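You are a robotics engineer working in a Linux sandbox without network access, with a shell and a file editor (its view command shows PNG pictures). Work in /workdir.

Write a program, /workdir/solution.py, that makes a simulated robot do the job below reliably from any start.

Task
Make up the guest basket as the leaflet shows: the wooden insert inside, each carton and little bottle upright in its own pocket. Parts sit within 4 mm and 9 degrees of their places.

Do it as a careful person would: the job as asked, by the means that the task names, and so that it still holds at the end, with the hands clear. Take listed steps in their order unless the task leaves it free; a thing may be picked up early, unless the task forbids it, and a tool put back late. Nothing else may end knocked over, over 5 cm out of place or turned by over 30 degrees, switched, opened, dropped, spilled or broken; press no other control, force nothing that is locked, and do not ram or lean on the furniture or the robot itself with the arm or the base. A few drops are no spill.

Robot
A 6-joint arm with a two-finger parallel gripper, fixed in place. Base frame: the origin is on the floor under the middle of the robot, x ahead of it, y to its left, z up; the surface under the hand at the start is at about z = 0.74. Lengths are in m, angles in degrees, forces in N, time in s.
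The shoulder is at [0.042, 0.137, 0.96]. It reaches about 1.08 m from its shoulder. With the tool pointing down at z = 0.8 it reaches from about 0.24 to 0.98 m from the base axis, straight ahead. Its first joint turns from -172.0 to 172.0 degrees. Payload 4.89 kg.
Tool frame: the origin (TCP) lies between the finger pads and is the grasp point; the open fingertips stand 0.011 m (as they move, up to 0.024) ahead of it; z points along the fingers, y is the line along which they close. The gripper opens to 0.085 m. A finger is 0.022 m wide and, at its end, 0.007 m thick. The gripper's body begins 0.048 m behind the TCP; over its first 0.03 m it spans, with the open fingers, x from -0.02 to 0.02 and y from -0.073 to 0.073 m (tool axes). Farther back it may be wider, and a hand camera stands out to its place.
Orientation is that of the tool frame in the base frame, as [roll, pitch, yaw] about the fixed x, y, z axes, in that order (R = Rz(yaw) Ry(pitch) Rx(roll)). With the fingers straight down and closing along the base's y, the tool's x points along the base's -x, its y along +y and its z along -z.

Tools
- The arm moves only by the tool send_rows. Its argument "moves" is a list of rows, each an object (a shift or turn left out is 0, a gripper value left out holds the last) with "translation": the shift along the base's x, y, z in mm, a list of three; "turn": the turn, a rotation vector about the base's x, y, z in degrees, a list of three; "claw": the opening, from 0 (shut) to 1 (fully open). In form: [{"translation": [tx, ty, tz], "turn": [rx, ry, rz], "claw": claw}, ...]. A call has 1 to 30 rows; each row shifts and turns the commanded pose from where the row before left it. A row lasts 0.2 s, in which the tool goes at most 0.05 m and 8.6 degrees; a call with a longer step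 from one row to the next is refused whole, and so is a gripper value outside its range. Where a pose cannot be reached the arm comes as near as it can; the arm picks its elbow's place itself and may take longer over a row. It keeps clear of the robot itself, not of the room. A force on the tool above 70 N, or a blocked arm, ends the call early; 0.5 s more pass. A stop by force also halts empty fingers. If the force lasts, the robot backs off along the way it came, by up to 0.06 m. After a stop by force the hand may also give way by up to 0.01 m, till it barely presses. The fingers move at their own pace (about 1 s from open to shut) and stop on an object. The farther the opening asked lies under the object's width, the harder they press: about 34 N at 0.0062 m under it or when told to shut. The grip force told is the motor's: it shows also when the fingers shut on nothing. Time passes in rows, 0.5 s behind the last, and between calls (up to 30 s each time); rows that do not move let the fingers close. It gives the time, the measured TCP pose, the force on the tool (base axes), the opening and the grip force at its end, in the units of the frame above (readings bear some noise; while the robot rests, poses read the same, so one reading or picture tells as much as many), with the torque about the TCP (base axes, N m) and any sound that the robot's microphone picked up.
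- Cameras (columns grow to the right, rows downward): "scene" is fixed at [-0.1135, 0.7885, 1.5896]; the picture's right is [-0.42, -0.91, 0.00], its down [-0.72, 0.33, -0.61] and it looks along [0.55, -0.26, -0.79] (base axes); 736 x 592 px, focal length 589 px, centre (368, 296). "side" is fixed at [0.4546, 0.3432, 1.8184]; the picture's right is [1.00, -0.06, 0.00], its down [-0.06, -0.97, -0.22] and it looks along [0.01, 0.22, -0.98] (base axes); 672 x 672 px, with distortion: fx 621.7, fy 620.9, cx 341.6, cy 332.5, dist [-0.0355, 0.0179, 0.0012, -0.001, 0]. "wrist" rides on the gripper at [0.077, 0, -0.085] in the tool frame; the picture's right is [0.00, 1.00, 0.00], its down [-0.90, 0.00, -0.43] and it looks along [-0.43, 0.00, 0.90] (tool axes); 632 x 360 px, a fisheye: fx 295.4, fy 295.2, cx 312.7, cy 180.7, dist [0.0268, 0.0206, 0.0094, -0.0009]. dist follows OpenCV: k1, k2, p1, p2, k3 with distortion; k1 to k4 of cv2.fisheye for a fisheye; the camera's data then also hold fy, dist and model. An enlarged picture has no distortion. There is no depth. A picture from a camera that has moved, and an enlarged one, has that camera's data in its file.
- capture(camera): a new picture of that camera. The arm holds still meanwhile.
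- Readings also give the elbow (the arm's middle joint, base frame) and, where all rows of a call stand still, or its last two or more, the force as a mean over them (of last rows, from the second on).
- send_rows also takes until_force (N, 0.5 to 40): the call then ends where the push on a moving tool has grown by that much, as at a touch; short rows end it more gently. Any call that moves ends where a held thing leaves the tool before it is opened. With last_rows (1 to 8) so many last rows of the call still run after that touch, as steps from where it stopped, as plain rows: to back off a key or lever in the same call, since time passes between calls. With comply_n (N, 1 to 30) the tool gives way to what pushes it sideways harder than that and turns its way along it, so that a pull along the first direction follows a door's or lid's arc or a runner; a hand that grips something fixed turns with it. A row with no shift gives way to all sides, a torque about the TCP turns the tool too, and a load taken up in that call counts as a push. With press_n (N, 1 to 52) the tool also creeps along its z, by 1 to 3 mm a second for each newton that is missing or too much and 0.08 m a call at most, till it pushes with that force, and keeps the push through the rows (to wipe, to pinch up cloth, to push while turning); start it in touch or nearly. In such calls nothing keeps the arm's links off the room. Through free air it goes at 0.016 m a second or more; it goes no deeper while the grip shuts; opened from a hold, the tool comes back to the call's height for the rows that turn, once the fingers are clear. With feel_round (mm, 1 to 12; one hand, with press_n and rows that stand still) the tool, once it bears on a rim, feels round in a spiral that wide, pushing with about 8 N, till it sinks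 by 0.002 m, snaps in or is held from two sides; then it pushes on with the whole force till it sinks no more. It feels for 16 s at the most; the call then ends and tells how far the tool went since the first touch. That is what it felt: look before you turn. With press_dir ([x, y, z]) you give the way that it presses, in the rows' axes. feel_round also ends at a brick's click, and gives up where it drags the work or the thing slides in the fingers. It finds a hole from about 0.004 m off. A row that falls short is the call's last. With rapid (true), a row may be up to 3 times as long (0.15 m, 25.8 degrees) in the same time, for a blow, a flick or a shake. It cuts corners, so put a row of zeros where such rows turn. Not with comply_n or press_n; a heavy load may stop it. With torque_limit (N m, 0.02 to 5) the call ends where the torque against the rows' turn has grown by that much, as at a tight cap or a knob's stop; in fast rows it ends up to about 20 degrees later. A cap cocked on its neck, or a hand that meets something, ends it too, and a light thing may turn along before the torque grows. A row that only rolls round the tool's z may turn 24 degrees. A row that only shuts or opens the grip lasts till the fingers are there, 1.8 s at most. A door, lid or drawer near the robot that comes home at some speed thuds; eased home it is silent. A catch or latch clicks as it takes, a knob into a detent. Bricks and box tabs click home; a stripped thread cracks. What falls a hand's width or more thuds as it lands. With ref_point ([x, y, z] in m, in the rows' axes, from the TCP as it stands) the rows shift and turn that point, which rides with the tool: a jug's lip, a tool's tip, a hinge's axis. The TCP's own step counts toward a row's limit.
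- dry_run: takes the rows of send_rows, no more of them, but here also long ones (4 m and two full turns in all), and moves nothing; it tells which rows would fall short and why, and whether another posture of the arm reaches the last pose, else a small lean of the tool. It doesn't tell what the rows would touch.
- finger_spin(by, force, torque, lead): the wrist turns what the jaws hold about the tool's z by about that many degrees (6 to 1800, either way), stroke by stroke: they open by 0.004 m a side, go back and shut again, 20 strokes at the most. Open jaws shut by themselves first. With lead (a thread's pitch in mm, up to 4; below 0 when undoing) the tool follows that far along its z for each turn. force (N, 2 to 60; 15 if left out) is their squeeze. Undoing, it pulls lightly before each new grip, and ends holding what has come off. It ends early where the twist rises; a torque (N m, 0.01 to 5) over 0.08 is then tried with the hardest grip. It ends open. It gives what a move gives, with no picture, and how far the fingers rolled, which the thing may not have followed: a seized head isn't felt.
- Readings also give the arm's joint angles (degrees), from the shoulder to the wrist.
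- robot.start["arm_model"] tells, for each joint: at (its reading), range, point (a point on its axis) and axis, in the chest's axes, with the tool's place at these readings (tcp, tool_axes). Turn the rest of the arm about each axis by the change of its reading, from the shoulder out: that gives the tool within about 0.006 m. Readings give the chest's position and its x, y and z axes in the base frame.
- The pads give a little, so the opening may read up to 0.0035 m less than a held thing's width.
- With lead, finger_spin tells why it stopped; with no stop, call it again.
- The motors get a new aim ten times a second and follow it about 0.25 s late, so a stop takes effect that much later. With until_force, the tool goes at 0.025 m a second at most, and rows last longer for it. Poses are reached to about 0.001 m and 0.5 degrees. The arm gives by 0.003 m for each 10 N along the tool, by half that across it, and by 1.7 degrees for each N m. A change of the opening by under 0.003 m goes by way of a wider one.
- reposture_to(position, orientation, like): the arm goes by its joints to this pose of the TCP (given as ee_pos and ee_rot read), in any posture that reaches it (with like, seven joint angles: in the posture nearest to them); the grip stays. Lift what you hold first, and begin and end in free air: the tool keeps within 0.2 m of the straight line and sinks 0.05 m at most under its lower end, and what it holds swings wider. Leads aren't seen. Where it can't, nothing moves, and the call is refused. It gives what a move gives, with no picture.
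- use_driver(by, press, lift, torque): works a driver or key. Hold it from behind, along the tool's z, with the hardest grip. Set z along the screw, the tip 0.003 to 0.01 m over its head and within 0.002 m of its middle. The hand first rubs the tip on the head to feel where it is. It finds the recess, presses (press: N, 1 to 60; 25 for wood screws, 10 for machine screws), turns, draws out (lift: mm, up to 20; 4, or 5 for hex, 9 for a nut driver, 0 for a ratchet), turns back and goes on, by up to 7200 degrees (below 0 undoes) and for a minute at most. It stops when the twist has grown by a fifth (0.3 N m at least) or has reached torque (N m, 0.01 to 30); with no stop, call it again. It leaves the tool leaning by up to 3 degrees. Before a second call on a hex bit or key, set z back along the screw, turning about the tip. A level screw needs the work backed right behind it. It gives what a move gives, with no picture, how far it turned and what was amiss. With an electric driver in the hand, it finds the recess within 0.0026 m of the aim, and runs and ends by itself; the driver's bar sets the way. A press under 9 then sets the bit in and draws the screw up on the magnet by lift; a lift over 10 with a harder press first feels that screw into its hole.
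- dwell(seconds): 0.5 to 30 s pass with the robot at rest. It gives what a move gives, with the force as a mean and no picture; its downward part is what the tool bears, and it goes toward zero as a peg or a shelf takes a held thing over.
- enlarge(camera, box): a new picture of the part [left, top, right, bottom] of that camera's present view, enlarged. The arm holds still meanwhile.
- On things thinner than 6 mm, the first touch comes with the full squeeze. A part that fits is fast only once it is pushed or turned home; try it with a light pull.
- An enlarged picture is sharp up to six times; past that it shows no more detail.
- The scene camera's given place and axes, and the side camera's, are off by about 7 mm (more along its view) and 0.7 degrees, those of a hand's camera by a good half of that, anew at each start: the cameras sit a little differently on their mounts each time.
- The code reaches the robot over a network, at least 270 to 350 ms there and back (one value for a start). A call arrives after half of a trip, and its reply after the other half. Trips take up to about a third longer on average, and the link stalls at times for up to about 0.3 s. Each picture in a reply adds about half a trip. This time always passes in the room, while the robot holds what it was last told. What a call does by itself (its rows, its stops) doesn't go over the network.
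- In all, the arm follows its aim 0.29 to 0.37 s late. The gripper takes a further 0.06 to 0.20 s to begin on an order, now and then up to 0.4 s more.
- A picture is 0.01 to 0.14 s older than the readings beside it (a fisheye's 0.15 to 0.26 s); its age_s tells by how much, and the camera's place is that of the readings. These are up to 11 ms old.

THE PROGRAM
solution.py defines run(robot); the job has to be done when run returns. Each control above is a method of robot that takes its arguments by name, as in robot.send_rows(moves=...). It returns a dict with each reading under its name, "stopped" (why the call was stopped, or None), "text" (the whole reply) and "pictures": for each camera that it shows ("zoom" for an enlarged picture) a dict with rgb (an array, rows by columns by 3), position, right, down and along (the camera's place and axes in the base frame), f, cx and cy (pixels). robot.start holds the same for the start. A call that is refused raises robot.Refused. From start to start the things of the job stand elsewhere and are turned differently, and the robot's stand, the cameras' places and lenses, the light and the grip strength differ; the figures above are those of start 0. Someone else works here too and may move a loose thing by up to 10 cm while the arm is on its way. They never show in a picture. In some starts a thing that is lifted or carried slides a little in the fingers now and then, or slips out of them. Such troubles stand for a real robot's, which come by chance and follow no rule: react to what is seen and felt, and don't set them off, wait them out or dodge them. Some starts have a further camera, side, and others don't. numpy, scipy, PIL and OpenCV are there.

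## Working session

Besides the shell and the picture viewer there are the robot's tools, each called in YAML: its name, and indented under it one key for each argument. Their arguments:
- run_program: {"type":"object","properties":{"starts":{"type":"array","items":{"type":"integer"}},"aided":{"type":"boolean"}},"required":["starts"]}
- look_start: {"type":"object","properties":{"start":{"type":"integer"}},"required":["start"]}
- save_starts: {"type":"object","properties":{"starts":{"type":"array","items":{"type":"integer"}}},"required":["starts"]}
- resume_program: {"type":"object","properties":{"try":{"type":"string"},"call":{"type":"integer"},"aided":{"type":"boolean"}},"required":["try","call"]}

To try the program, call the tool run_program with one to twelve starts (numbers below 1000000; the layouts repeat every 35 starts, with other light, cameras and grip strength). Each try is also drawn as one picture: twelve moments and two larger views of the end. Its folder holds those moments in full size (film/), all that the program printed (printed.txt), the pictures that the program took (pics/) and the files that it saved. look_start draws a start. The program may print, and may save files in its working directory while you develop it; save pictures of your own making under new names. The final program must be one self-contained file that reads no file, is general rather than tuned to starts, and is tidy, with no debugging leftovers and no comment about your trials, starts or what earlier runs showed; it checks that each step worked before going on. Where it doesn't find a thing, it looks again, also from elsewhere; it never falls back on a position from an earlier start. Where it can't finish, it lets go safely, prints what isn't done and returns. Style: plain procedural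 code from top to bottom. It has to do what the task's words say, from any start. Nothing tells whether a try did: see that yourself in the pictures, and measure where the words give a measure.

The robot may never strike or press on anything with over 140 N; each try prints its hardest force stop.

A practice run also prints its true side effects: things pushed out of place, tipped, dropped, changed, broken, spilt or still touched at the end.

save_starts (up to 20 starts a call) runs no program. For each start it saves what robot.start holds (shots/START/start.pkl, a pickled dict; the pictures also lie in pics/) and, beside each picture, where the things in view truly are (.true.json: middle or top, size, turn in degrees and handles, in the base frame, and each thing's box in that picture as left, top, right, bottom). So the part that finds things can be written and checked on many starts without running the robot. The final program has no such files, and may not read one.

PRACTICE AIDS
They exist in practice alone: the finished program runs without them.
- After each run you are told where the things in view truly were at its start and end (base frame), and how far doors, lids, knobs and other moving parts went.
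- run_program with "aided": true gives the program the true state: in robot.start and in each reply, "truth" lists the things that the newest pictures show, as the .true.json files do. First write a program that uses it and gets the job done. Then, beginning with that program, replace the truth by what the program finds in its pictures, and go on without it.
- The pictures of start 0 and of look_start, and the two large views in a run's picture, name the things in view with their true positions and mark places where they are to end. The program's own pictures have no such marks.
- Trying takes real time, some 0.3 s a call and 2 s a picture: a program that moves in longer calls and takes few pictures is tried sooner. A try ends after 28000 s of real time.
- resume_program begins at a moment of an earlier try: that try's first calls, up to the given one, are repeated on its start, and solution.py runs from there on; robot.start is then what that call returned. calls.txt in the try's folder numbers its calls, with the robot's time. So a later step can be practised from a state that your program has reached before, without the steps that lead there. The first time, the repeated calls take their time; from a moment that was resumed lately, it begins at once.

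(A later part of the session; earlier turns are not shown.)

run_program:
  starts: [0,5,8,10,11,17,19,20,21,22,33,16]
  aided: true

```text
start 0: the program ran to its end; ended at 610 s after 316 calls; force stops 0; side effects: none; picture: runs/017_start0/film.png
truly, at the start (base frame, m): guest basket middle [0.331, 0.509, 0.784], turned 42.0 degrees; wooden insert middle [0.551, 0.697, 0.773], turned 168.0 degrees; guest soap carton middle [0.795, 0.534, 0.766], turned -25.0 degrees; shower cap carton middle [0.801, 0.309, 0.776], turned 144.0 degrees; dental kit carton middle [0.566, 0.417, 0.748], turned 28.0 degrees; comb carton middle [0.671, 0.501, 0.748], turned 16.0 degrees; guest shampoo miniature middle [0.312, 0.728, 0.767], turned 72.0 degrees; guest conditioner miniature middle [0.38, 0.761, 0.767], turned 102.0 degrees; guest bath gel miniature middle [0.177, 0.841, 0.767], turned -32.0 degrees; guest lotion miniature middle [0.218, 0.881, 0.767], turned -39.0 degrees
truly, at the end (base frame, m): guest basket middle [0.331, 0.509, 0.784], turned 42.0 degrees; wooden insert middle [0.33, 0.51, 0.778], turned 42.0 degrees; guest soap carton middle [0.292, 0.492, 0.775], turned 42.0 degrees; shower cap carton middle [0.352, 0.546, 0.785], turned -138.0 degrees; dental kit carton middle [0.281, 0.53, 0.845], turned -139.0 degrees; comb carton middle [0.313, 0.559, 0.845], turned -138.0 degrees; guest shampoo miniature middle [0.311, 0.461, 0.776], turned 67.0 degrees; guest conditioner miniature middle [0.35, 0.464, 0.776], turned 72.0 degrees; guest bath gel miniature middle [0.374, 0.485, 0.776], turned -63.0 degrees; guest lotion miniature middle [0.381, 0.524, 0.776], turned -37.0 degrees
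The guest basket is made up.

start 5: the program ran to its end; ended at 438 s after 229 calls; force stops 0; side effects: none; picture: runs/017_start5/film.png
truly, at the start (base frame, m): guest basket middle [0.6, 0.622, 0.784], turned 119.0 degrees; wooden insert middle [0.429, 0.934, 0.773], turned 86.0 degrees; guest soap carton middle [0.594, 0.311, 0.766], turned 10.0 degrees; shower cap carton middle [0.828, 0.474, 0.776], turned -84.0 degrees; dental kit carton middle [0.723, 0.306, 0.748], turned 48.0 degrees; comb carton middle [0.767, 0.363, 0.748], turned 45.0 degrees; guest shampoo miniature middle [0.337, 0.637, 0.767], turned -158.0 degrees; guest conditioner miniature middle [0.42, 0.729, 0.767], turned 129.0 degrees; guest bath gel miniature middle [0.245, 0.535, 0.767], turned 100.0 degrees; guest lotion miniature middle [0.289, 0.661, 0.767], turned -166.0 degrees
truly, at the end (base frame, m): guest basket middle [0.6, 0.622, 0.784], turned 119.0 degrees; wooden insert middle [0.6, 0.623, 0.778], turned -61.0 degrees; guest soap carton middle [0.591, 0.665, 0.775], turned 119.0 degrees; shower cap carton middle [0.63, 0.592, 0.785], turned -61.0 degrees; dental kit carton middle [0.631, 0.665, 0.845], turned -61.0 degrees; comb carton middle [0.652, 0.629, 0.845], turned -61.0 degrees; guest shampoo miniature middle [0.557, 0.652, 0.776], turned -152.0 degrees; guest conditioner miniature middle [0.55, 0.614, 0.776], turned 139.0 degrees; guest bath gel miniature middle [0.565, 0.585, 0.776], turned 138.0 degrees; guest lotion miniature middle [0.601, 0.571, 0.776], turned 104.0 degrees; leaflet middle [0.799, 0.809, 0.873], turned -46.0 degrees
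The guest basket is made up.

start 8: the program ran to its end; ended at 459 s after 234 calls; force stops 0; side effects: none; picture: runs/017_start8/film.png
truly, at the start (base frame, m): guest basket middle [0.538, 0.474, 0.784], turned -34.0 degrees; wooden insert middle [0.39, 0.674, 0.773], turned -38.0 degrees; guest soap carton middle [0.733, 0.375, 0.766], turned -102.0 degrees; shower cap carton middle [0.818, 0.162, 0.776], turned 121.0 degrees; dental kit carton middle [0.534, 0.194, 0.748], turned 31.0 degrees; comb carton middle [0.698, 0.263, 0.748], turned 51.0 degrees; guest shampoo miniature middle [0.309, 0.376, 0.767], turned -15.0 degrees; guest conditioner miniature middle [0.263, 0.76, 0.767], turned -141.0 degrees; guest bath gel miniature middle [0.286, 0.569, 0.767], turned 67.0 degrees; guest lotion miniature middle [0.184, 0.727, 0.767], turned 50.0 degrees
truly, at the end (base frame, m): guest basket middle [0.539, 0.475, 0.784], turned -34.0 degrees; wooden insert middle [0.539, 0.475, 0.778], turned -33.0 degrees; guest soap carton middle [0.512, 0.506, 0.775], turned 147.0 degrees; shower cap carton middle [0.58, 0.463, 0.785], turned 146.0 degrees; dental kit carton middle [0.546, 0.527, 0.845], turned -34.0 degrees; comb carton middle [0.582, 0.503, 0.845], turned -33.0 degrees; guest shampoo miniature middle [0.486, 0.481, 0.776], turned -50.0 degrees; guest conditioner miniature middle [0.498, 0.443, 0.776], turned -141.0 degrees; guest bath gel miniature middle [0.526, 0.425, 0.776], turned -8.0 degrees; guest lotion miniature middle [0.565, 0.429, 0.776], turned -16.0 degrees
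The guest basket is made up.

start 10: the program ran to its end; ended at 533 s after 279 calls; force stops 0; side effects: none; picture: runs/017_start10/film.png
truly, at the start (base frame, m): guest basket middle [0.397, 0.441, 0.784], turned -139.0 degrees; wooden insert middle [0.307, 0.694, 0.773], turned 32.0 degrees; guest soap carton middle [0.536, 0.556, 0.766], turned 42.0 degrees; shower cap carton middle [0.574, 0.495, 0.776], turned -68.0 degrees; dental kit carton middle [0.535, 0.254, 0.748], turned 45.0 degrees; comb carton middle [0.67, 0.325, 0.748], turned 61.0 degrees; guest shampoo miniature middle [0.259, 0.548, 0.767], turned -49.0 degrees; guest conditioner miniature middle [0.053, 0.698, 0.767], turned 113.0 degrees; guest bath gel miniature middle [0.253, 0.868, 0.767], turned 31.0 degrees; guest lotion miniature middle [0.197, 0.581, 0.767], turned 157.0 degrees
truly, at the end (base frame, m): guest basket middle [0.397, 0.441, 0.784], turned -139.0 degrees; wooden insert middle [0.398, 0.44, 0.778], turned 41.0 degrees; guest soap carton middle [0.36, 0.421, 0.775], turned 42.0 degrees; shower cap carton middle [0.421, 0.477, 0.785], turned -138.0 degrees; dental kit carton middle [0.351, 0.461, 0.845], turned -139.0 degrees; comb carton middle [0.381, 0.489, 0.845], turned -139.0 degrees; guest shampoo miniature middle [0.378, 0.39, 0.776], turned -47.0 degrees; guest conditioner miniature middle [0.418, 0.392, 0.776], turned 61.0 degrees; guest bath gel miniature middle [0.443, 0.414, 0.776], turned 6.0 degrees; guest lotion miniature middle [0.449, 0.453, 0.776], turned 158.0 degrees
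The guest basket is made up.

start 11: the program ran to its end; ended at 592 s after 293 calls; force stops 0; side effects: none; picture: runs/017_start11/film.png
truly, at the start (base frame, m): guest basket middle [0.312, 0.434, 0.784], turned -136.0 degrees; wooden insert middle [0.375, 0.773, 0.773], turned -45.0 degrees; guest soap carton middle [0.721, 0.422, 0.766], turned 112.0 degrees; shower cap carton middle [0.843, 0.606, 0.776], turned -87.0 degrees; dental kit carton middle [0.517, 0.3, 0.748], turned 14.0 degrees; comb carton middle [0.651, 0.353, 0.748], turned 61.0 degrees; guest shampoo miniature middle [0.238, 0.593, 0.767], turned -101.0 degrees; guest conditioner miniature middle [0.535, 0.592, 0.767], turned 163.0 degrees; guest bath gel miniature middle [0.154, 0.693, 0.767], turned -114.0 degrees; guest lotion miniature middle [0.508, 0.666, 0.767], turned -36.0 degrees
truly, at the end (base frame, m): guest basket middle [0.312, 0.434, 0.784], turned -136.0 degrees; wooden insert middle [0.312, 0.432, 0.778], turned 44.0 degrees; guest soap carton middle [0.275, 0.413, 0.775], turned 44.0 degrees; shower cap carton middle [0.334, 0.468, 0.785], turned 44.0 degrees; dental kit carton middle [0.262, 0.451, 0.845], turned 44.0 degrees; comb carton middle [0.294, 0.48, 0.845], turned 44.0 degrees; guest shampoo miniature middle [0.295, 0.381, 0.776], turned -105.0 degrees; guest conditioner miniature middle [0.333, 0.385, 0.776], turned 156.0 degrees; guest bath gel miniature middle [0.356, 0.408, 0.776], turned -122.0 degrees; guest lotion miniature middle [0.362, 0.447, 0.776], turned -35.0 degrees
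The guest basket is made up.

start 17: the program ran to its end; ended at 701 s after 353 calls; force stops 0; side effects: none; picture: runs/017_start17/film.png
truly, at the start (base frame, m): guest basket middle [0.551, 0.542, 0.784], turned -45.0 degrees; wooden insert middle [0.128, 0.782, 0.773], turned 60.0 degrees; guest soap carton middle [0.604, 0.726, 0.766], turned -71.0 degrees; shower cap carton middle [0.829, 0.476, 0.776], turned 36.0 degrees; dental kit carton middle [0.614, 0.255, 0.748], turned 72.0 degrees; comb carton middle [0.719, 0.341, 0.748], turned 41.0 degrees; guest shampoo miniature middle [0.442, 0.679, 0.767], turned -64.0 degrees; guest conditioner miniature middle [0.377, 0.775, 0.767], turned -29.0 degrees; guest bath gel miniature middle [0.461, 0.379, 0.767], turned 55.0 degrees; guest lotion miniature middle [0.321, 0.61, 0.767], turned 53.0 degrees
truly, at the end (base frame, m): guest basket middle [0.538, 0.534, 0.784], turned -55.0 degrees; wooden insert middle [0.538, 0.534, 0.778], turned -55.0 degrees; guest soap carton middle [0.524, 0.575, 0.775], turned -55.0 degrees; shower cap carton middle [0.57, 0.507, 0.785], turned 125.0 degrees; dental kit carton middle [0.565, 0.58, 0.845], turned -55.0 degrees; comb carton middle [0.588, 0.545, 0.845], turned -55.0 degrees; guest shampoo miniature middle [0.491, 0.559, 0.776], turned -72.0 degrees; guest conditioner miniature middle [0.489, 0.52, 0.776], turned -36.0 degrees; guest bath gel miniature middle [0.507, 0.493, 0.776], turned -2.0 degrees; guest lotion miniature middle [0.544, 0.482, 0.776], turned -30.0 degrees
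The guest basket is made up.

start 19: the program ran to its end; ended at 449 s after 195 calls; force stops 0; side effects: none; picture: runs/017_start19/film.png
truly, at the start (base frame, m): guest basket middle [0.355, 0.539, 0.784], turned -135.0 degrees; wooden insert middle [0.161, 0.866, 0.773], turned 80.0 degrees; guest soap carton middle [0.818, 0.599, 0.766], turned 26.0 degrees; shower cap carton middle [0.498, 0.346, 0.776], turned -148.0 degrees; dental kit carton middle [0.55, 0.401, 0.748], turned 50.0 degrees; comb carton middle [0.689, 0.492, 0.748], turned 29.0 degrees; guest shampoo miniature middle [0.434, 0.726, 0.767], turned 23.0 degrees; guest conditioner miniature middle [0.181, 0.623, 0.767], turned -175.0 degrees; guest bath gel miniature middle [0.238, 0.704, 0.767], turned -132.0 degrees; guest lotion miniature middle [0.108, 0.528, 0.767], turned 118.0 degrees
truly, at the end (base frame, m): guest basket middle [0.354, 0.539, 0.784], turned -135.0 degrees; wooden insert middle [0.355, 0.539, 0.778], turned 44.0 degrees; guest soap carton middle [0.818, 0.599, 0.766], turned 26.0 degrees; shower cap carton middle [0.375, 0.577, 0.785], turned -135.0 degrees; dental kit carton middle [0.55, 0.401, 0.748], turned 50.0 degrees; comb carton middle [0.689, 0.492, 0.748], turned 29.0 degrees; guest shampoo miniature middle [0.338, 0.489, 0.776], turned 30.0 degrees; guest conditioner miniature middle [0.378, 0.494, 0.776], turned 153.0 degrees; guest bath gel miniature middle [0.4, 0.517, 0.776], turned -136.0 degrees; guest lotion miniature middle [0.406, 0.555, 0.776], turned 112.0 degrees
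Not in place: soap, dental kit, comb

start 20: the program ran to its end; ended at 444 s after 225 calls; force stops 0; side effects: none; picture: runs/017_start20/film.png
truly, at the start (base frame, m): guest basket middle [0.306, 0.471, 0.784], turned 128.0 degrees; wooden insert middle [0.369, 0.783, 0.773], turned 114.0 degrees; guest soap carton middle [0.739, 0.545, 0.766], turned 24.0 degrees; shower cap carton middle [0.427, 0.268, 0.776], turned -124.0 degrees; dental kit carton middle [0.537, 0.318, 0.748], turned 48.0 degrees; comb carton middle [0.682, 0.448, 0.748], turned 42.0 degrees; guest shampoo miniature middle [0.195, 0.749, 0.767], turned 71.0 degrees; guest conditioner miniature middle [0.145, 0.587, 0.767], turned 58.0 degrees; guest bath gel miniature middle [0.424, 0.338, 0.767], turned 38.0 degrees; guest lotion miniature middle [0.157, 0.831, 0.767], turned 60.0 degrees
truly, at the end (base frame, m): guest basket middle [0.307, 0.471, 0.784], turned 128.0 degrees; wooden insert middle [0.305, 0.472, 0.778], turned -53.0 degrees; guest soap carton middle [0.291, 0.511, 0.775], turned 127.0 degrees; shower cap carton middle [0.339, 0.447, 0.785], turned -53.0 degrees; dental kit carton middle [0.33, 0.52, 0.845], turned -53.0 degrees; comb carton middle [0.356, 0.485, 0.845], turned -53.0 degrees; guest shampoo miniature middle [0.258, 0.495, 0.776], turned 101.0 degrees; guest conditioner miniature middle [0.258, 0.455, 0.776], turned 52.0 degrees; guest bath gel miniature middle [0.277, 0.431, 0.776], turned 54.0 degrees; guest lotion miniature middle [0.314, 0.419, 0.776], turned -34.0 degrees
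The guest basket is made up.

start 21: the program ran to its end; ended at 512 s after 267 calls; force stops 0; side effects: none; picture: runs/017_start21/film.png
truly, at the start (base frame, m): guest basket middle [0.528, 0.662, 0.784], turned 26.0 degrees; wooden insert middle [0.41, 0.904, 0.773], turned -52.0 degrees; guest soap carton middle [0.736, 0.588, 0.766], turned -156.0 degrees; shower cap carton middle [0.974, 0.529, 0.776], turned 13.0 degrees; dental kit carton middle [0.606, 0.351, 0.748], turned 31.0 degrees; comb carton middle [0.771, 0.449, 0.748], turned 83.0 degrees; guest shampoo miniature middle [0.294, 0.599, 0.767], turned -101.0 degrees; guest conditioner miniature middle [0.246, 0.926, 0.767], turned -83.0 degrees; guest bath gel miniature middle [0.264, 0.682, 0.767], turned 141.0 degrees; guest lotion miniature middle [0.203, 0.779, 0.767], turned -36.0 degrees
truly, at the end (base frame, m): guest basket middle [0.528, 0.662, 0.784], turned 25.0 degrees; wooden insert middle [0.526, 0.663, 0.778], turned 25.0 degrees; guest soap carton middle [0.484, 0.656, 0.775], turned 25.0 degrees; shower cap carton middle [0.558, 0.691, 0.785], turned 25.0 degrees; dental kit carton middle [0.485, 0.696, 0.845], turned 26.0 degrees; comb carton middle [0.524, 0.715, 0.845], turned 25.0 degrees; guest shampoo miniature middle [0.494, 0.621, 0.776], turned -101.0 degrees; guest conditioner miniature middle [0.532, 0.612, 0.776], turned -134.0 degrees; guest bath gel miniature middle [0.56, 0.627, 0.776], turned 109.0 degrees; guest lotion miniature middle [0.579, 0.661, 0.776], turned -59.0 degrees
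The guest basket is made up.

start 22: the program ran to its end; ended at 502 s after 252 calls; force stops 0; side effects: none; picture: runs/017_start22/film.png
truly, at the start (base frame, m): guest basket middle [0.698, 0.098, 0.784], turned -92.0 degrees; wooden insert middle [0.705, 0.321, 0.773], turned -89.0 degrees; guest soap carton middle [0.909, -0.122, 0.766], turned -26.0 degrees; shower cap carton middle [0.798, -0.162, 0.776], turned 43.0 degrees; dental kit carton middle [0.472, -0.147, 0.748], turned -34.0 degrees; comb carton middle [0.627, -0.171, 0.748], turned 32.0 degrees; guest shampoo miniature middle [0.466, 0.419, 0.767], turned 8.0 degrees; guest conditioner miniature middle [0.577, 0.47, 0.767], turned 92.0 degrees; guest bath gel miniature middle [0.468, 0.494, 0.767], turned -134.0 degrees; guest lotion miniature middle [0.521, 0.137, 0.767], turned 108.0 degrees
truly, at the end (base frame, m): guest basket middle [0.697, 0.098, 0.784], turned -92.0 degrees; wooden insert middle [0.697, 0.098, 0.778], turned -93.0 degrees; guest soap carton middle [0.71, 0.137, 0.775], turned -93.0 degrees; shower cap carton middle [0.708, 0.056, 0.785], turned -92.0 degrees; dental kit carton middle [0.746, 0.119, 0.845], turned -93.0 degrees; comb carton middle [0.743, 0.076, 0.845], turned -93.0 degrees; guest shampoo miniature middle [0.675, 0.145, 0.776], turned 15.0 degrees; guest conditioner miniature middle [0.65, 0.116, 0.776], turned 86.0 degrees; guest bath gel miniature middle [0.648, 0.083, 0.776], turned 105.0 degrees; guest lotion miniature middle [0.671, 0.052, 0.776], turned 52.0 degrees; leaflet middle [0.95, 0.192, 0.873], turned -90.0 degrees
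The guest basket is made up.

start 33: the program ran to its end; ended at 930 s after 499 calls; force stops 0; side effects: none; picture: runs/017_start33/film.png
truly, at the start (base frame, m): guest basket middle [0.573, 0.56, 0.784], turned -41.0 degrees; wooden insert middle [0.378, 0.955, 0.773], turned -143.0 degrees; guest soap carton middle [0.908, 0.321, 0.766], turned 113.0 degrees; shower cap carton middle [0.703, 0.685, 0.776], turned -117.0 degrees; dental kit carton middle [0.642, 0.273, 0.748], turned 31.0 degrees; comb carton middle [0.747, 0.37, 0.748], turned 71.0 degrees; guest shampoo miniature middle [0.336, 0.579, 0.767], turned -128.0 degrees; guest conditioner miniature middle [0.38, 0.642, 0.767], turned 47.0 degrees; guest bath gel miniature middle [0.158, 0.72, 0.767], turned 172.0 degrees; guest lotion miniature middle [0.282, 0.546, 0.767], turned -52.0 degrees
truly, at the end (base frame, m): guest basket middle [0.576, 0.564, 0.784], turned -42.0 degrees; wooden insert middle [0.577, 0.564, 0.778], turned -42.0 degrees; guest soap carton middle [0.554, 0.599, 0.775], turned 138.0 degrees; shower cap carton middle [0.615, 0.546, 0.785], turned 137.0 degrees; dental kit carton middle [0.592, 0.615, 0.845], turned -39.0 degrees; comb carton middle [0.624, 0.587, 0.845], turned -42.0 degrees; guest shampoo miniature middle [0.527, 0.577, 0.776], turned 173.0 degrees; guest conditioner miniature middle [0.533, 0.54, 0.776], turned 123.0 degrees; guest bath gel miniature middle [0.556, 0.517, 0.776], turned 61.0 degrees; guest lotion miniature middle [0.597, 0.515, 0.776], turned -113.0 degrees
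The guest basket is made up.

start 16: the program ran to its end; ended at 440 s after 235 calls; force stops 0; side effects: none; picture: runs/017_start16/film.png
truly, at the start (base frame, m): guest basket middle [0.609, 0.583, 0.784], turned 43.0 degrees; wooden insert middle [0.433, 0.863, 0.773], turned 31.0 degrees; guest soap carton middle [0.793, 0.448, 0.766], turned -121.0 degrees; shower cap carton middle [0.886, 0.445, 0.776], turned 70.0 degrees; dental kit carton middle [0.646, 0.288, 0.748], turned 71.0 degrees; comb carton middle [0.739, 0.384, 0.748], turned 41.0 degrees; guest shampoo miniature middle [0.32, 0.727, 0.767], turned -137.0 degrees; guest conditioner miniature middle [0.228, 0.858, 0.767], turned 159.0 degrees; guest bath gel miniature middle [0.412, 0.596, 0.767], turned -102.0 degrees; guest lotion miniature middle [0.451, 0.648, 0.767], turned 65.0 degrees
truly, at the end (base frame, m): guest basket middle [0.609, 0.584, 0.784], turned 43.0 degrees; wooden insert middle [0.607, 0.584, 0.778], turned 43.0 degrees; guest soap carton middle [0.568, 0.565, 0.775], turned -137.0 degrees; shower cap carton middle [0.629, 0.62, 0.785], turned 43.0 degrees; dental kit carton middle [0.558, 0.604, 0.845], turned -137.0 degrees; comb carton middle [0.588, 0.633, 0.845], turned 43.0 degrees; guest shampoo miniature middle [0.588, 0.535, 0.776], turned -140.0 degrees; guest conditioner miniature middle [0.628, 0.538, 0.776], turned 126.0 degrees; guest bath gel miniature middle [0.652, 0.56, 0.776], turned -96.0 degrees; guest lotion miniature middle [0.658, 0.598, 0.776], turned 70.0 degrees
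The guest basket is made up.
```

```bash
cd /workdir && cat > tmp/digest.sh <<'E'
#!/bin/bash
for r in "$@"; do echo "== $r"; grep -E '!!|<<<<<|STOP|HEARD|NONE|False opening|<search|<notice|Error|END|lower .* [1-9]$|STOP \[' runs/$r/log.txt | grep -v 'take_stock' | grep -v 'STOP the push' | cut -c1-175; done
E
chmod +x tmp/digest.sh; tmp/digest.sh 017_start{19,0,5,8,10,11} | sed 's/END.*//' 
```

```text
== 017_start19
[ 43.6  17  13] !! MOVED insert [-52.  21.   0.] tilt 0 hand at [-11.6   2.1  66.7]
[ 43.6  19  13]    observe insert r 0.09 sh 0.82 of 1 (0.09) change 2.8mm 2.8deg err [ 52.4 -23.5   0. ] tilt 0.0/0 <<<<< <take #10
[ 43.6  19  13] take insert False opening 32.0
[ 51.8  24  16]    observe insert r 0.00 sh 1.00 of 1 (0.00)   <search #13
[ 78.2  37  20]    observe insert r 0.89 sh 1.00 of 1 (0.00)  err [0.6 0.7 0. ] tilt 0.0/0 <search #20
[286.0 152  59] plan NONE
[315.5 157  61]    observe soap r 0.81 sh 1.00 of 1 (0.00)  err [ 0.3  0.  -0.1] tilt 0.0/0 <search #73
[315.5 157  82] plan NONE
[346.4 162  84]    observe soap r 0.82 sh 1.00 of 1 (0.00)  err [ 0.5  0.1 -0.1] tilt 0.0/0 <search #76
[346.4 162 105] plan NONE
[377.0 167 107]    observe soap r 0.80 sh 1.00 of 1 (0.00)  err [ 0.5  0.  -0.1] tilt 0.0/0 <search #79
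[377.0 167 127] plan NONE
[447.4 195 133] 
== 017_start0
[327.4 167  40]    grip shower cap r 0.65 sh 0.66 of 6 (0.65) change 2.5mm 4.6deg err [2.2 1.2 1.2] tilt 4.7/0 <<<<< <measure_held #74
[395.6 202  49] lower dental kit 49.05 1.41 1
[400.9 206  50] lower dental kit 29.64 1.26 1
[419.1 216  52]    observe insert r 0.45 sh 0.89 of 1 (0.45) change 0.1mm 0.1deg err [0.5 0.1 0. ] tilt 0.0/0 <notice_changes #97
[419.1 216  53]    observe conditioner r 0.48 sh 0.71 of 1 (0.48) change 0.1mm 0.0deg err [ 0.2 -0.3  0.5] tilt 0.0/0 <notice_changes #97
[419.1 216  54]    observe bath gel r 0.49 sh 0.71 of 1 (0.49) change 0.2mm 0.0deg err [0.5 0.  0.5] tilt 0.0/0 <notice_changes #97
[419.1 216  55]    observe lotion r 0.33 sh 0.68 of 1 (0.33) change 0.4mm 0.0deg err [-0.3  0.2  0.5] tilt 0.0/0 <notice_changes #97
[419.1 216  55] lower dental kit 285.94 173.25 2
[429.2 219  56] lower dental kit 92.86 0.57 2
[436.3 223  57] lower dental kit 28.31 2.27 2
[445.0 229  57] lower dental kit 51.05 0.28 3
[450.5 233  58] lower dental kit 28.56 0.99 3
[457.9 238  59] lower dental kit 51.31 3.45 4
[463.5 242  60] lower dental kit 29.48 3.09 4
[472.0 248  61] lower dental kit 50.16 1.5 5
[477.5 252  61] lower dental kit 29.64 1.89 5
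[539.8 282  68] lower comb 50.86 0.91 1
[545.1 286  69] lower comb 29.11 2.98 1
[567.1 297  72]    observe conditioner r 0.33 sh 0.70 of 1 (0.33) change 0.4mm 0.0deg err [-0.4 -0.4  0.5] tilt 0.0/0 <notice_changes #132
[567.1 297  73]    observe bath gel r 0.40 sh 0.63 of 1 (0.40) change 0.9mm 0.0deg err [ 0.2 -0.3  0.5] tilt 0.0/0 <notice_changes #132
[567.1 297  74]    observe lotion r 0.44 sh 0.71 of 1 (0.44) change 0.4mm 0.0deg err [ 0.2 -0.4  0.5] tilt 0.0/0 <notice_changes #132
[567.1 297  74] lower comb 224.42 290.08 2
[578.6 300  75] lower comb 93.85 2.43 2
[585.8 304  75] lower comb 28.88 0.43 2
[596.3 308  75] !! MOVED comb [-3. -3. -1.] tilt 0 hand at [ -8.4  21.2 116.8]
[608.6 316  79] 
== 017_start5
[316.9 165  46] !! SLID shower cap [ 1.4 -0.6  3.6]
[356.3 185  50] !! SLID dental kit [-2.5  0.2  5.2]
[425.1 221  59] !! MOVED comb [-2.  3.  0.] tilt 0 hand at [-17.7 -16.5 115.2]
[436.9 229  63] 
== 017_start8
[328.6 172  41] lower shower cap 49.86 0.73 1
[334.2 176  42] lower shower cap 27.65 1.23 1
[446.3 226  56] !! MOVED comb [-4.  2. -1.] tilt 0 hand at [-21.4 -42.7  86.4]
[457.3 234  60] 
== 017_start10
[343.0 184  44] STOP stopped in row 8: the held thing left the tool; the commanded pose is now the measured one [0.2, 0.3, 0.1]
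[343.0 184  44] !! DROPPED dental kit [490.2 306.  873.9]
[343.0 184  44] !! TRAVEL failed in lower [335.1 477.8 996.2]
[351.9 189  47]    observe dental kit r 0.94 sh 1.00 of 1 (0.00)  err [ 0.3 -0.   0.4] tilt 90.0/90 <search #83
[402.6 212  53] lower dental kit 50.32 1.7 1
[407.6 214  53] !! SLID dental kit [3.4 0.  1.8]
[407.6 216  54] lower dental kit 24.46 1.89 1
[424.4 223  55] !! SLID dental kit [1.6 0.5 1.6]
[428.3 227  56]    observe insert r 0.45 sh 0.87 of 1 (0.45) change 0.8mm 0.4deg err [ 0.1 -0.5  0. ] tilt 0.0/0 <notice_changes #100
[428.3 227  57]    observe bath gel r 0.48 sh 0.71 of 1 (0.48) change 1.0mm 0.0deg err [-0.3 -0.8  0.5] tilt 0.0/0 <notice_changes #100
[428.3 227  58]    observe lotion r 0.31 sh 0.68 of 1 (0.31) change 0.3mm 0.0deg err [-0.6  0.1  0.5] tilt 0.0/0 <notice_changes #100
[428.3 227  58] lower dental kit 182.47 257.1 2
[437.6 230  59] lower dental kit 91.42 1.52 2
[444.5 234  60] lower dental kit 29.56 0.75 2
[505.1 263  67] lower comb 46.71 1.03 1
[510.1 267  68] lower comb 28.53 0.34 1
[520.3 271  68] !! MOVED comb [-2. -2.  0.] tilt 0 hand at [ -8.4  21.8 129. ]
[531.5 279  71] 
== 017_start11
[ 59.5  23  14] STOP stopped in row 11: the held thing left the tool; the commanded pose is now the measured one [0.4, -0.3, 0.7]
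[ 59.5  23  14] !! DROPPED insert [387.6 683.6 934.7]
[ 59.5  23  14] HEARD  thud
[ 59.5  23  14] !! TRAVEL failed in lower [303.8 442.7 912.4]
[ 66.9  28  16]    observe insert r 0.86 sh 1.00 of 1 (0.00)  err [ 0.1 -0.6  0. ] tilt 0.0/0 <search #13
[272.2 136  33]    grip lotion r 0.67 sh 0.65 of 4 (0.67) change 0.4mm 0.1deg err [ 1.1  0.9 -2.3] tilt 0.1/1 <<<<< <measure_held #61
[411.1 201  48] STOP stopped in row 10: the held thing left the tool; the commanded pose is now the measured one [-1.4, 0.8, -0.4]
[411.1 201  48] !! DROPPED dental kit [467.8 387.4 884.3]
[411.1 201  48] !! TRAVEL failed in lower [ 249.7  464.9 1008.5]
[420.0 206  51]    observe dental kit r 0.92 sh 1.00 of 1 (0.00)  err [-0.4  0.1  0.4] tilt 90.0/90 <search #90
[472.9 229  57]    observe insert r 0.40 sh 0.10 of 1 (0.40) change 4.3mm 0.0deg err [-3.8 -1.4  0. ] tilt 0.0/0 <<<<< <let_go #100
[555.4 271  67] !! SLID comb [ 4.3 -0.7  2.8]
[579.3 285  69] !! MOVED comb [-2. -2. -1.] tilt 0 hand at [ 17.6  -7.3 124.3]
[591.0 293  72] 
```

```bash
cd /workdir && tmp/digest.sh 017_start{17,20,21,22,33,16} | sed 's/END.*//' | cut -c1-150; grep -h " down " runs/017_start*/log.txt | wc -l
```

```text
== 017_start17
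[301.8 161  41] STOP stopped in row 15: the held thing left the tool; the commanded pose is now the measured one [-1.1, 1.1, 0.9]
[301.8 161  41] !! DROPPED shower cap [659.9 522.4 930.9]
[301.8 161  41] HEARD  thud
[301.8 161  41] !! TRAVEL failed in lower [583.6 526.9 929.1]
[308.7 166  44]    observe shower cap r 0.70 sh 0.74 of 1 (0.00)  err [-0.5  0.1 -0.1] tilt 90.0/90 <search #73
[308.7 166  59] plan shower cap STOP [743.6 497.5 766.9] cost 14.9 tilt 0 w 17.8 30.8 at [-40.2   0.   35.9] back [ 0.  0. 30.]
[344.4 175  60] !! MOVED basket [0. 0. 4.] tilt 3 hand at [137.3 -50.9  52.3]
[344.4 175  60] !! MOVED insert [1. 0. 4.] tilt 3 hand at [137.3 -50.9  58.3]
[344.4 175  60] !! MOVED bath gel [2. 0. 4.] tilt 3 hand at [160.3  -5.9  60.3]
[344.4 175  60] !! MOVED lotion [1. 0. 6.] tilt 3 hand at [120.3  -1.9  60.3]
[348.8 176  60] !! MOVED basket [-13.  -8.  -4.] tilt 0 hand at [177.6 -77.1  94.6]
[348.8 176  60] !! MOVED insert [-17.  -7.  -4.] tilt 0 hand at [176.6 -77.1 100.6]
[348.8 176  60] !! MOVED soap [-10.  -4.  -2.] tilt 0 hand at [ 197.6 -115.1  105.6]
[348.8 176  60] !! MOVED shampoo [-13.   1.  -2.] tilt 0 hand at [227.6 -93.1 104.6]
[348.8 176  60] !! MOVED conditioner [-21.   0.  -2.] tilt 0 hand at [221.6 -55.1 104.6]
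[348.8 176  60] !! MOVED bath gel [-25.  -3.  -4.] tilt 0 hand at [198.6 -32.1 102.6]
[348.8 176  60] !! MOVED lotion [-26. -10.  -6.] tilt 0 hand at [159.6 -28.1 100.6]
[376.1 192  66]    observe basket r 0.59 sh 0.51 of 1 (0.59) change 15.2mm 4.2deg err [-0.2 -0.6  0. ] tilt 0.0/0 <notice_changes #85
[376.1 192  66]    observe lotion r 0.30 sh 0.68 of 1 (0.30) change 2.2mm 0.0deg err [15.7  0.2  0.5] tilt 0.0/0 <<<<< <notice_changes #85
[376.1 192  66] take shower cap False opening 31.0
[383.0 195  71]    observe lotion r 0.30 sh 0.68 of 1 (0.30) change 2.3mm 0.0deg err [15.6  0.2  0.5] tilt 0.0/0 <<<<< <notice_changes #87
[444.1 224  78] !! MOVED soap [-1.  0. 30.] tilt 0 hand at [ 23.2 -33.6  70.2]
[444.1 224  78] !! MOVED shower cap [-1.  0. 30.] tilt 0 hand at [-23.8  34.4  60.2]
[444.1 224  78] !! MOVED shampoo [ 0.  0. 31.] tilt 0 hand at [ 57.2 -16.6  69.2]
[444.1 224  78] !! MOVED conditioner [ 0.  0. 31.] tilt 0 hand at [58.2 22.4 69.2]
[444.1 224  78] !! MOVED bath gel [ 0.  0. 31.] tilt 0 hand at [40.2 48.4 69.2]
[444.1 224  78] !! MOVED lotion [ 0.  0. 31.] tilt 0 hand at [ 2.2 59.4 69.2]
[446.9 225  78] !! MOVED soap [-7. -6. 67.] tilt 0 hand at [ 24.3 -33.  106.5]
[446.9 225  78] !! MOVED shower cap [ 8.  8. 67.] tilt 0 hand at [-22.7  35.   96.5]
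[446.9 225  78] !! MOVED shampoo [ -2. -13.  67.] tilt 0 hand at [ 57.3 -16.  104.5]
[446.9 225  78] !! MOVED conditioner [  7. -13.  67.] tilt 0 hand at [ 58.3  23.  104.5]
[446.9 225  78] !! MOVED bath gel [13. -8. 66.] tilt 0 hand at [ 40.3  49.  104.5]
[446.9 225  78] !! MOVED lotion [14.  2. 66.] tilt 0 hand at [  2.3  60.  104.5]
[451.5 228  80] !! MOVED soap [10.  4. -1.] tilt 0 hand at [ 33.1 -29.7  39.4]
[451.5 228  80] !! MOVED shower cap [ -6. -10.   0.] tilt 0 hand at [-28.9  24.3  29.4]
[451.5 228  80] !! MOVED shampoo [ 5. 12. -1.] tilt 0 hand at [61.1 -5.7 37.4]
[451.5 228  80] !! MOVED conditioner [-5. 12. -1.] tilt 0 hand at [53.1 33.3 37.4]
[451.5 228  80] !! MOVED bath gel [-11.   6.   0.] tilt 0 hand at [29.1 54.3 38.4]
[451.5 228  80] !! MOVED lotion [-12.  -4.   0.] tilt 0 hand at [-9.9 55.3 38.4]
[453.9 229  80] !! MOVED soap [  1.   1. -28.] tilt 1 hand at [ 23.7 -33.1  12.4]
[453.9 229  80] !! MOVED shower cap [  1.   1. -28.] tilt 1 hand at [-22.3  34.9   1.4]
[453.9 229  80] !! MOVED shampoo [  0.   0. -28.] tilt 1 hand at [ 56.7 -17.1  10.4]
[453.9 229  80] !! MOVED conditioner [  0.   0. -28.] tilt 1 hand at [58.7 21.9 10.4]
[453.9 229  80] !! MOVED bath gel [  1.   1. -28.] tilt 1 hand at [40.7 48.9 10.4]
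[453.9 229  80] !! MOVED lotion [  0.   0. -28.] tilt 1 hand at [ 2.7 59.9 10.4]
[461.1 233  81] !! MOVED soap [ -1.   0. -69.] tilt 0 hand at [ 22.3 -33.7 -29. ]
[461.1 233  81] !! MOVED shower cap [ -1.   0. -69.] tilt 0 hand at [-23.7  34.3 -39. ]
[461.1 233  81] !! MOVED shampoo [  0.   1. -68.] tilt 0 hand at [ 56.3 -16.7 -30. ]
[461.1 233  81] !! MOVED conditioner [ -1.   1. -68.] tilt 0 hand at [ 58.3  22.3 -30. ]
[461.1 233  81] !! MOVED bath gel [ -1.   0. -68.] tilt 0 hand at [ 39.3  48.3 -30. ]
[461.1 233  81] !! MOVED lotion [ -1.   1. -68.] tilt 0 hand at [  2.3  60.3 -30. ]
[474.9 243  83]    observe shower cap r 0.88 sh 0.79 of 1 (0.00)  err [ 0.3 -0.1 -0.1] tilt 0.0/0 <search #108
[483.9 248  85]    observe soap r 0.74 sh 0.74 of 1 (0.00)  err [ 0.  -0.3 -0.1] tilt 0.0/0 <search #111
[491.8 253  86]    observe shampoo r 0.71 sh 0.72 of 1 (0.00)  err [ 0.2 -0.5  0.5] tilt 0.0/0 <search #114
[501.9 258  88]    observe conditioner r 0.75 sh 0.72 of 1 (0.00)  err [ 0.7 -0.9  0.5] tilt 0.0/0 <search #117
[510.8 263  90]    observe bath gel r 0.85 sh 0.93 of 1 (0.00)  err [-0.3  0.2  0.5] tilt 0.0/0 <search #120
[520.4 268  92]    observe lotion r 0.78 sh 1.00 of 1 (0.00)  err [ 0.6 -0.6  0.5] tilt 0.0/0 <search #123
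[534.6 272  95] !! MOVED dental kit [-47. -52.   0.] tilt 90 hand at [-87.1  28.8  47.8]
[534.6 274  95]    observe dental kit r 0.03 sh 1.00 of 1 (0.03) change 6.3mm 0.0deg err [44.7 46.6  0.4] tilt 90.0/90 <<<<< <take #127
[534.6 274  95] take dental kit False opening 48.7
[545.5 279  98]    observe dental kit r 0.94 sh 1.00 of 1 (0.00)  err [-0.7 -0.7  0.4] tilt 90.0/90 <search #130
[596.6 302 108] plan comb STOP [558.6 338.3 747.9] cost 15.6 tilt 0 w 30.7 43.7 at [ -0.   17.6 169.7] back [ 0.  0. 30.]
[628.5 312 110] !! SLID comb [-0.6 -0.3  4.4]
[688.8 345 117] !! MOVED comb [-2.  4.  0.] tilt 0 hand at [ -9.3 -14.4 122.3]
[699.7 353 120] 
== 017_start20
[273.3 138  33] !! SLID soap [ 1.4 -0.   4.4]
[431.6 217  51] !! MOVED comb [-2.  3.  0.] tilt 0 hand at [-10.1 -15.5 122.9]
[443.2 225  55] 
== 017_start21
[286.0 150  36] lower soap 49.37 1.64 1
[291.4 154  36] lower soap 29.1 0.92 1
[304.2 161  45] plan shower cap STOP [652.5 530.3 740. ] cost 4.2 tilt 45 w 17.8 30.8 at [-10.9   0.   72.7] back [ 0.  0. 30.]
[484.6 251  62] lower comb 47.31 1.28 1
[490.2 255  63] lower comb 28.9 0.86 1
[500.1 259  63] !! MOVED comb [-4. -2. -1.] tilt 1 hand at [ 14.5 -13.2 123. ]
[511.2 267  67] 
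== 017_start22
[ 55.6  23  15] STOP stopped in row 11: the held thing left the tool; the commanded pose is now the measured one [0.8, -0.7, 0.7]
[ 55.6  23  15] !! DROPPED insert [723.7 194.4 914.6]
[ 55.6  23  15] !! TRAVEL failed in lower [709.2  98.1 912.4]
[ 63.7  28  17]    observe insert r 0.87 sh 1.00 of 1 (0.00)  err [-0.3  0.5  0. ] tilt 0.0/0 <search #13
[369.4 187  49] lower shower cap 50.8 0.37 1
[375.2 191  51] lower shower cap 28.76 1.89 1
[479.7 238  64] !! SLID comb [ 3.3 -0.4  2.9]
[490.3 244  65] !! MOVED comb [ 0.  4. -1.] tilt 0 hand at [-16.6  -7.1 127.7]
[501.1 252  69] 
== 017_start33
[118.2  57  19] lower shampoo 46.4 0.6 1
[123.6  61  20] lower shampoo 29.36 1.63 1
[131.1  66  21] lower shampoo 47.75 1.61 2
[136.3  70  22] lower shampoo 28.23 1.7 2
[172.1  90  24]    grip conditioner r 0.81 sh 0.61 of 4 (0.81) change 4.5mm 1.8deg err [ 0.6 -3.2  3.5] tilt 1.9/0 <<<<< <measure_held #40
[179.5  94  25]    grip conditioner r 0.63 sh 0.61 of 6 (0.63) change 0.4mm 0.7deg err [ 0.1 -3.1  3.3] tilt 0.7/2 <<<<< <measure_held #42
[187.1  99  26] lower conditioner 50.08 1.72 1
[192.7 103  27]    grip conditioner r 0.65 sh 0.61 of 6 (0.65) change 3.4mm 0.6deg err [ 0.6 -2.9  3.3] tilt 0.6/1 <<<<< <measure_held #46
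[192.7 103  27] lower conditioner 31.79 2.26 1
[201.5 108  28]    grip conditioner r 0.67 sh 0.60 of 3 (0.67) change 0.5mm 0.2deg err [ 0.7 -3.1  4.4] tilt 0.7/1 <<<<< <measure_held #48
[201.5 108  28] lower conditioner 32.86 1.66 2
[208.3 110  28] !! MOVED shampoo [1. 3. 0.] tilt 0 hand at [  6.3 -35.7  34. ]
[210.4 113  29]    grip conditioner r 0.64 sh 0.61 of 6 (0.64) change 0.5mm 0.1deg err [-0.2 -2.8  3.9] tilt 0.7/1 <<<<< <measure_held #50
[210.4 113  29] lower conditioner 32.37 2.19 3
[220.6 119  30]    grip conditioner r 0.63 sh 0.62 of 6 (0.63) change 0.5mm 0.4deg err [ 0.5 -2.8  3.4] tilt 0.5/1 <<<<< <measure_held #52
[220.6 119  31] lower conditioner 31.94 2.55 4
[229.5 124  31]    grip conditioner r 0.70 sh 0.61 of 4 (0.70) change 0.5mm 0.1deg err [-0.1 -3.1  4.1] tilt 0.4/1 <<<<< <measure_held #54
[229.5 124  32] lower conditioner 33.63 0.76 5
[247.6 130  39]    grip conditioner r 0.82 sh 0.63 of 3 (0.82) change 1.3mm 0.3deg err [ 0.8 -2.2  2.7] tilt 0.3/1 <<<<< <measure_held #56
[255.4 134  40]    grip conditioner r 0.83 sh 0.63 of 3 (0.83) change 0.1mm 0.2deg err [ 0.2 -2.5  3.4] tilt 0.3/1 <<<<< <measure_held #58
[284.8 150  42] !! MOVED shampoo [ 1.  0. 30.] tilt 0 hand at [57.5 -6.8 69.4]
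[287.0 151  42] !! MOVED shampoo [-4. -6. 68.] tilt 0 hand at [ 52.5 -10.8 107.2]
[293.0 155  43] !! MOVED shampoo [ -1.   1. -29.] tilt 1 hand at [56.2 -4.8 10. ]
[300.7 159  44] !! MOVED shampoo [  1.   1. -69.] tilt 0 hand at [ 58.1  -4.6 -29.4]
[315.2 169  46]    observe shampoo r 0.80 sh 0.72 of 1 (0.00)  err [ 0.2 -0.4  0.5] tilt 0.0/0 <search #73
[339.2 181  49]    grip conditioner r 0.82 sh 0.58 of 4 (0.82) change 2.5mm 1.9deg err [-0.6 -2.4  2.8] tilt 1.6/0 <<<<< <measure_held #79
[344.2 184  50]    grip conditioner r 0.79 sh 0.58 of 4 (0.79) change 2.2mm 0.9deg err [ 1.9 -2.5  4.5] tilt 0.6/2 <<<<< <measure_held #81
[351.6 188  51]    grip conditioner r 0.64 sh 0.60 of 6 (0.64) change 2.1mm 0.4deg err [ 1.8 -2.3  2.6] tilt 0.3/1 <<<<< <measure_held #83
[360.6 193  52]    grip conditioner r 0.63 sh 0.61 of 6 (0.63) change 0.8mm 0.2deg err [ 0.8 -1.7  2.6] tilt 0.3/1 <<<<< <measure_held #85
[360.6 193  53] lower conditioner 32.09 1.24 1
[463.2 247  72] plan soap STOP [728.2 303.2 740. ] cost 5.7 tilt 15 w 53.7 66.7 at [ 0.  -2.9 52.8] back [ 0.  0. 30.]
[599.9 314  86] lower shower cap 47.35 0.59 1
[605.4 318  87] lower shower cap 29.31 0.92 1
[662.7 346  94] lower dental kit 48.48 1.58 1
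[668.0 350  95] lower dental kit 29.64 1.37 1
[675.5 355  96] lower dental kit 50.69 0.55 2
[680.9 359  97] lower dental kit 27.68 0.62 2
[688.3 364  97] lower dental kit 50.25 0.99 3
[693.7 368  98] lower dental kit 29.17 0.65 3
[701.1 373  99] lower dental kit 51.43 1.09 4
[706.8 377 100] lower dental kit 28.19 0.63 4
[714.2 382 101] lower dental kit 49.94 1.29 5
[719.7 386 101] lower dental kit 28.43 0.87 5
[778.0 414 109] lower comb 47.84 1.96 1
[783.6 418 110] lower comb 27.67 0.9 1
[791.0 423 111] lower comb 51.12 0.8 2
[796.6 427 112] lower comb 29.41 1.3 2
[804.4 432 113] lower comb 46.62 1.97 3
[810.0 436 114] lower comb 29.38 1.04 3
[817.3 441 115] lower comb 49.29 1.0 4
[822.7 445 116] lower comb 28.8 0.46 4
[830.1 450 117] lower comb 49.65 1.1 5
[835.6 454 118] lower comb 28.91 1.14 5
[928.8 499 132] 
== 017_start16
[313.4 172  39] lower shower cap 48.85 1.25 1
[318.7 176  40] lower shower cap 28.18 2.08 1
[430.6 228  53] !! MOVED comb [-2. -2. -1.] tilt 1 hand at [ 17.5  -8.  172.7]
[439.3 235  57] 
149
```

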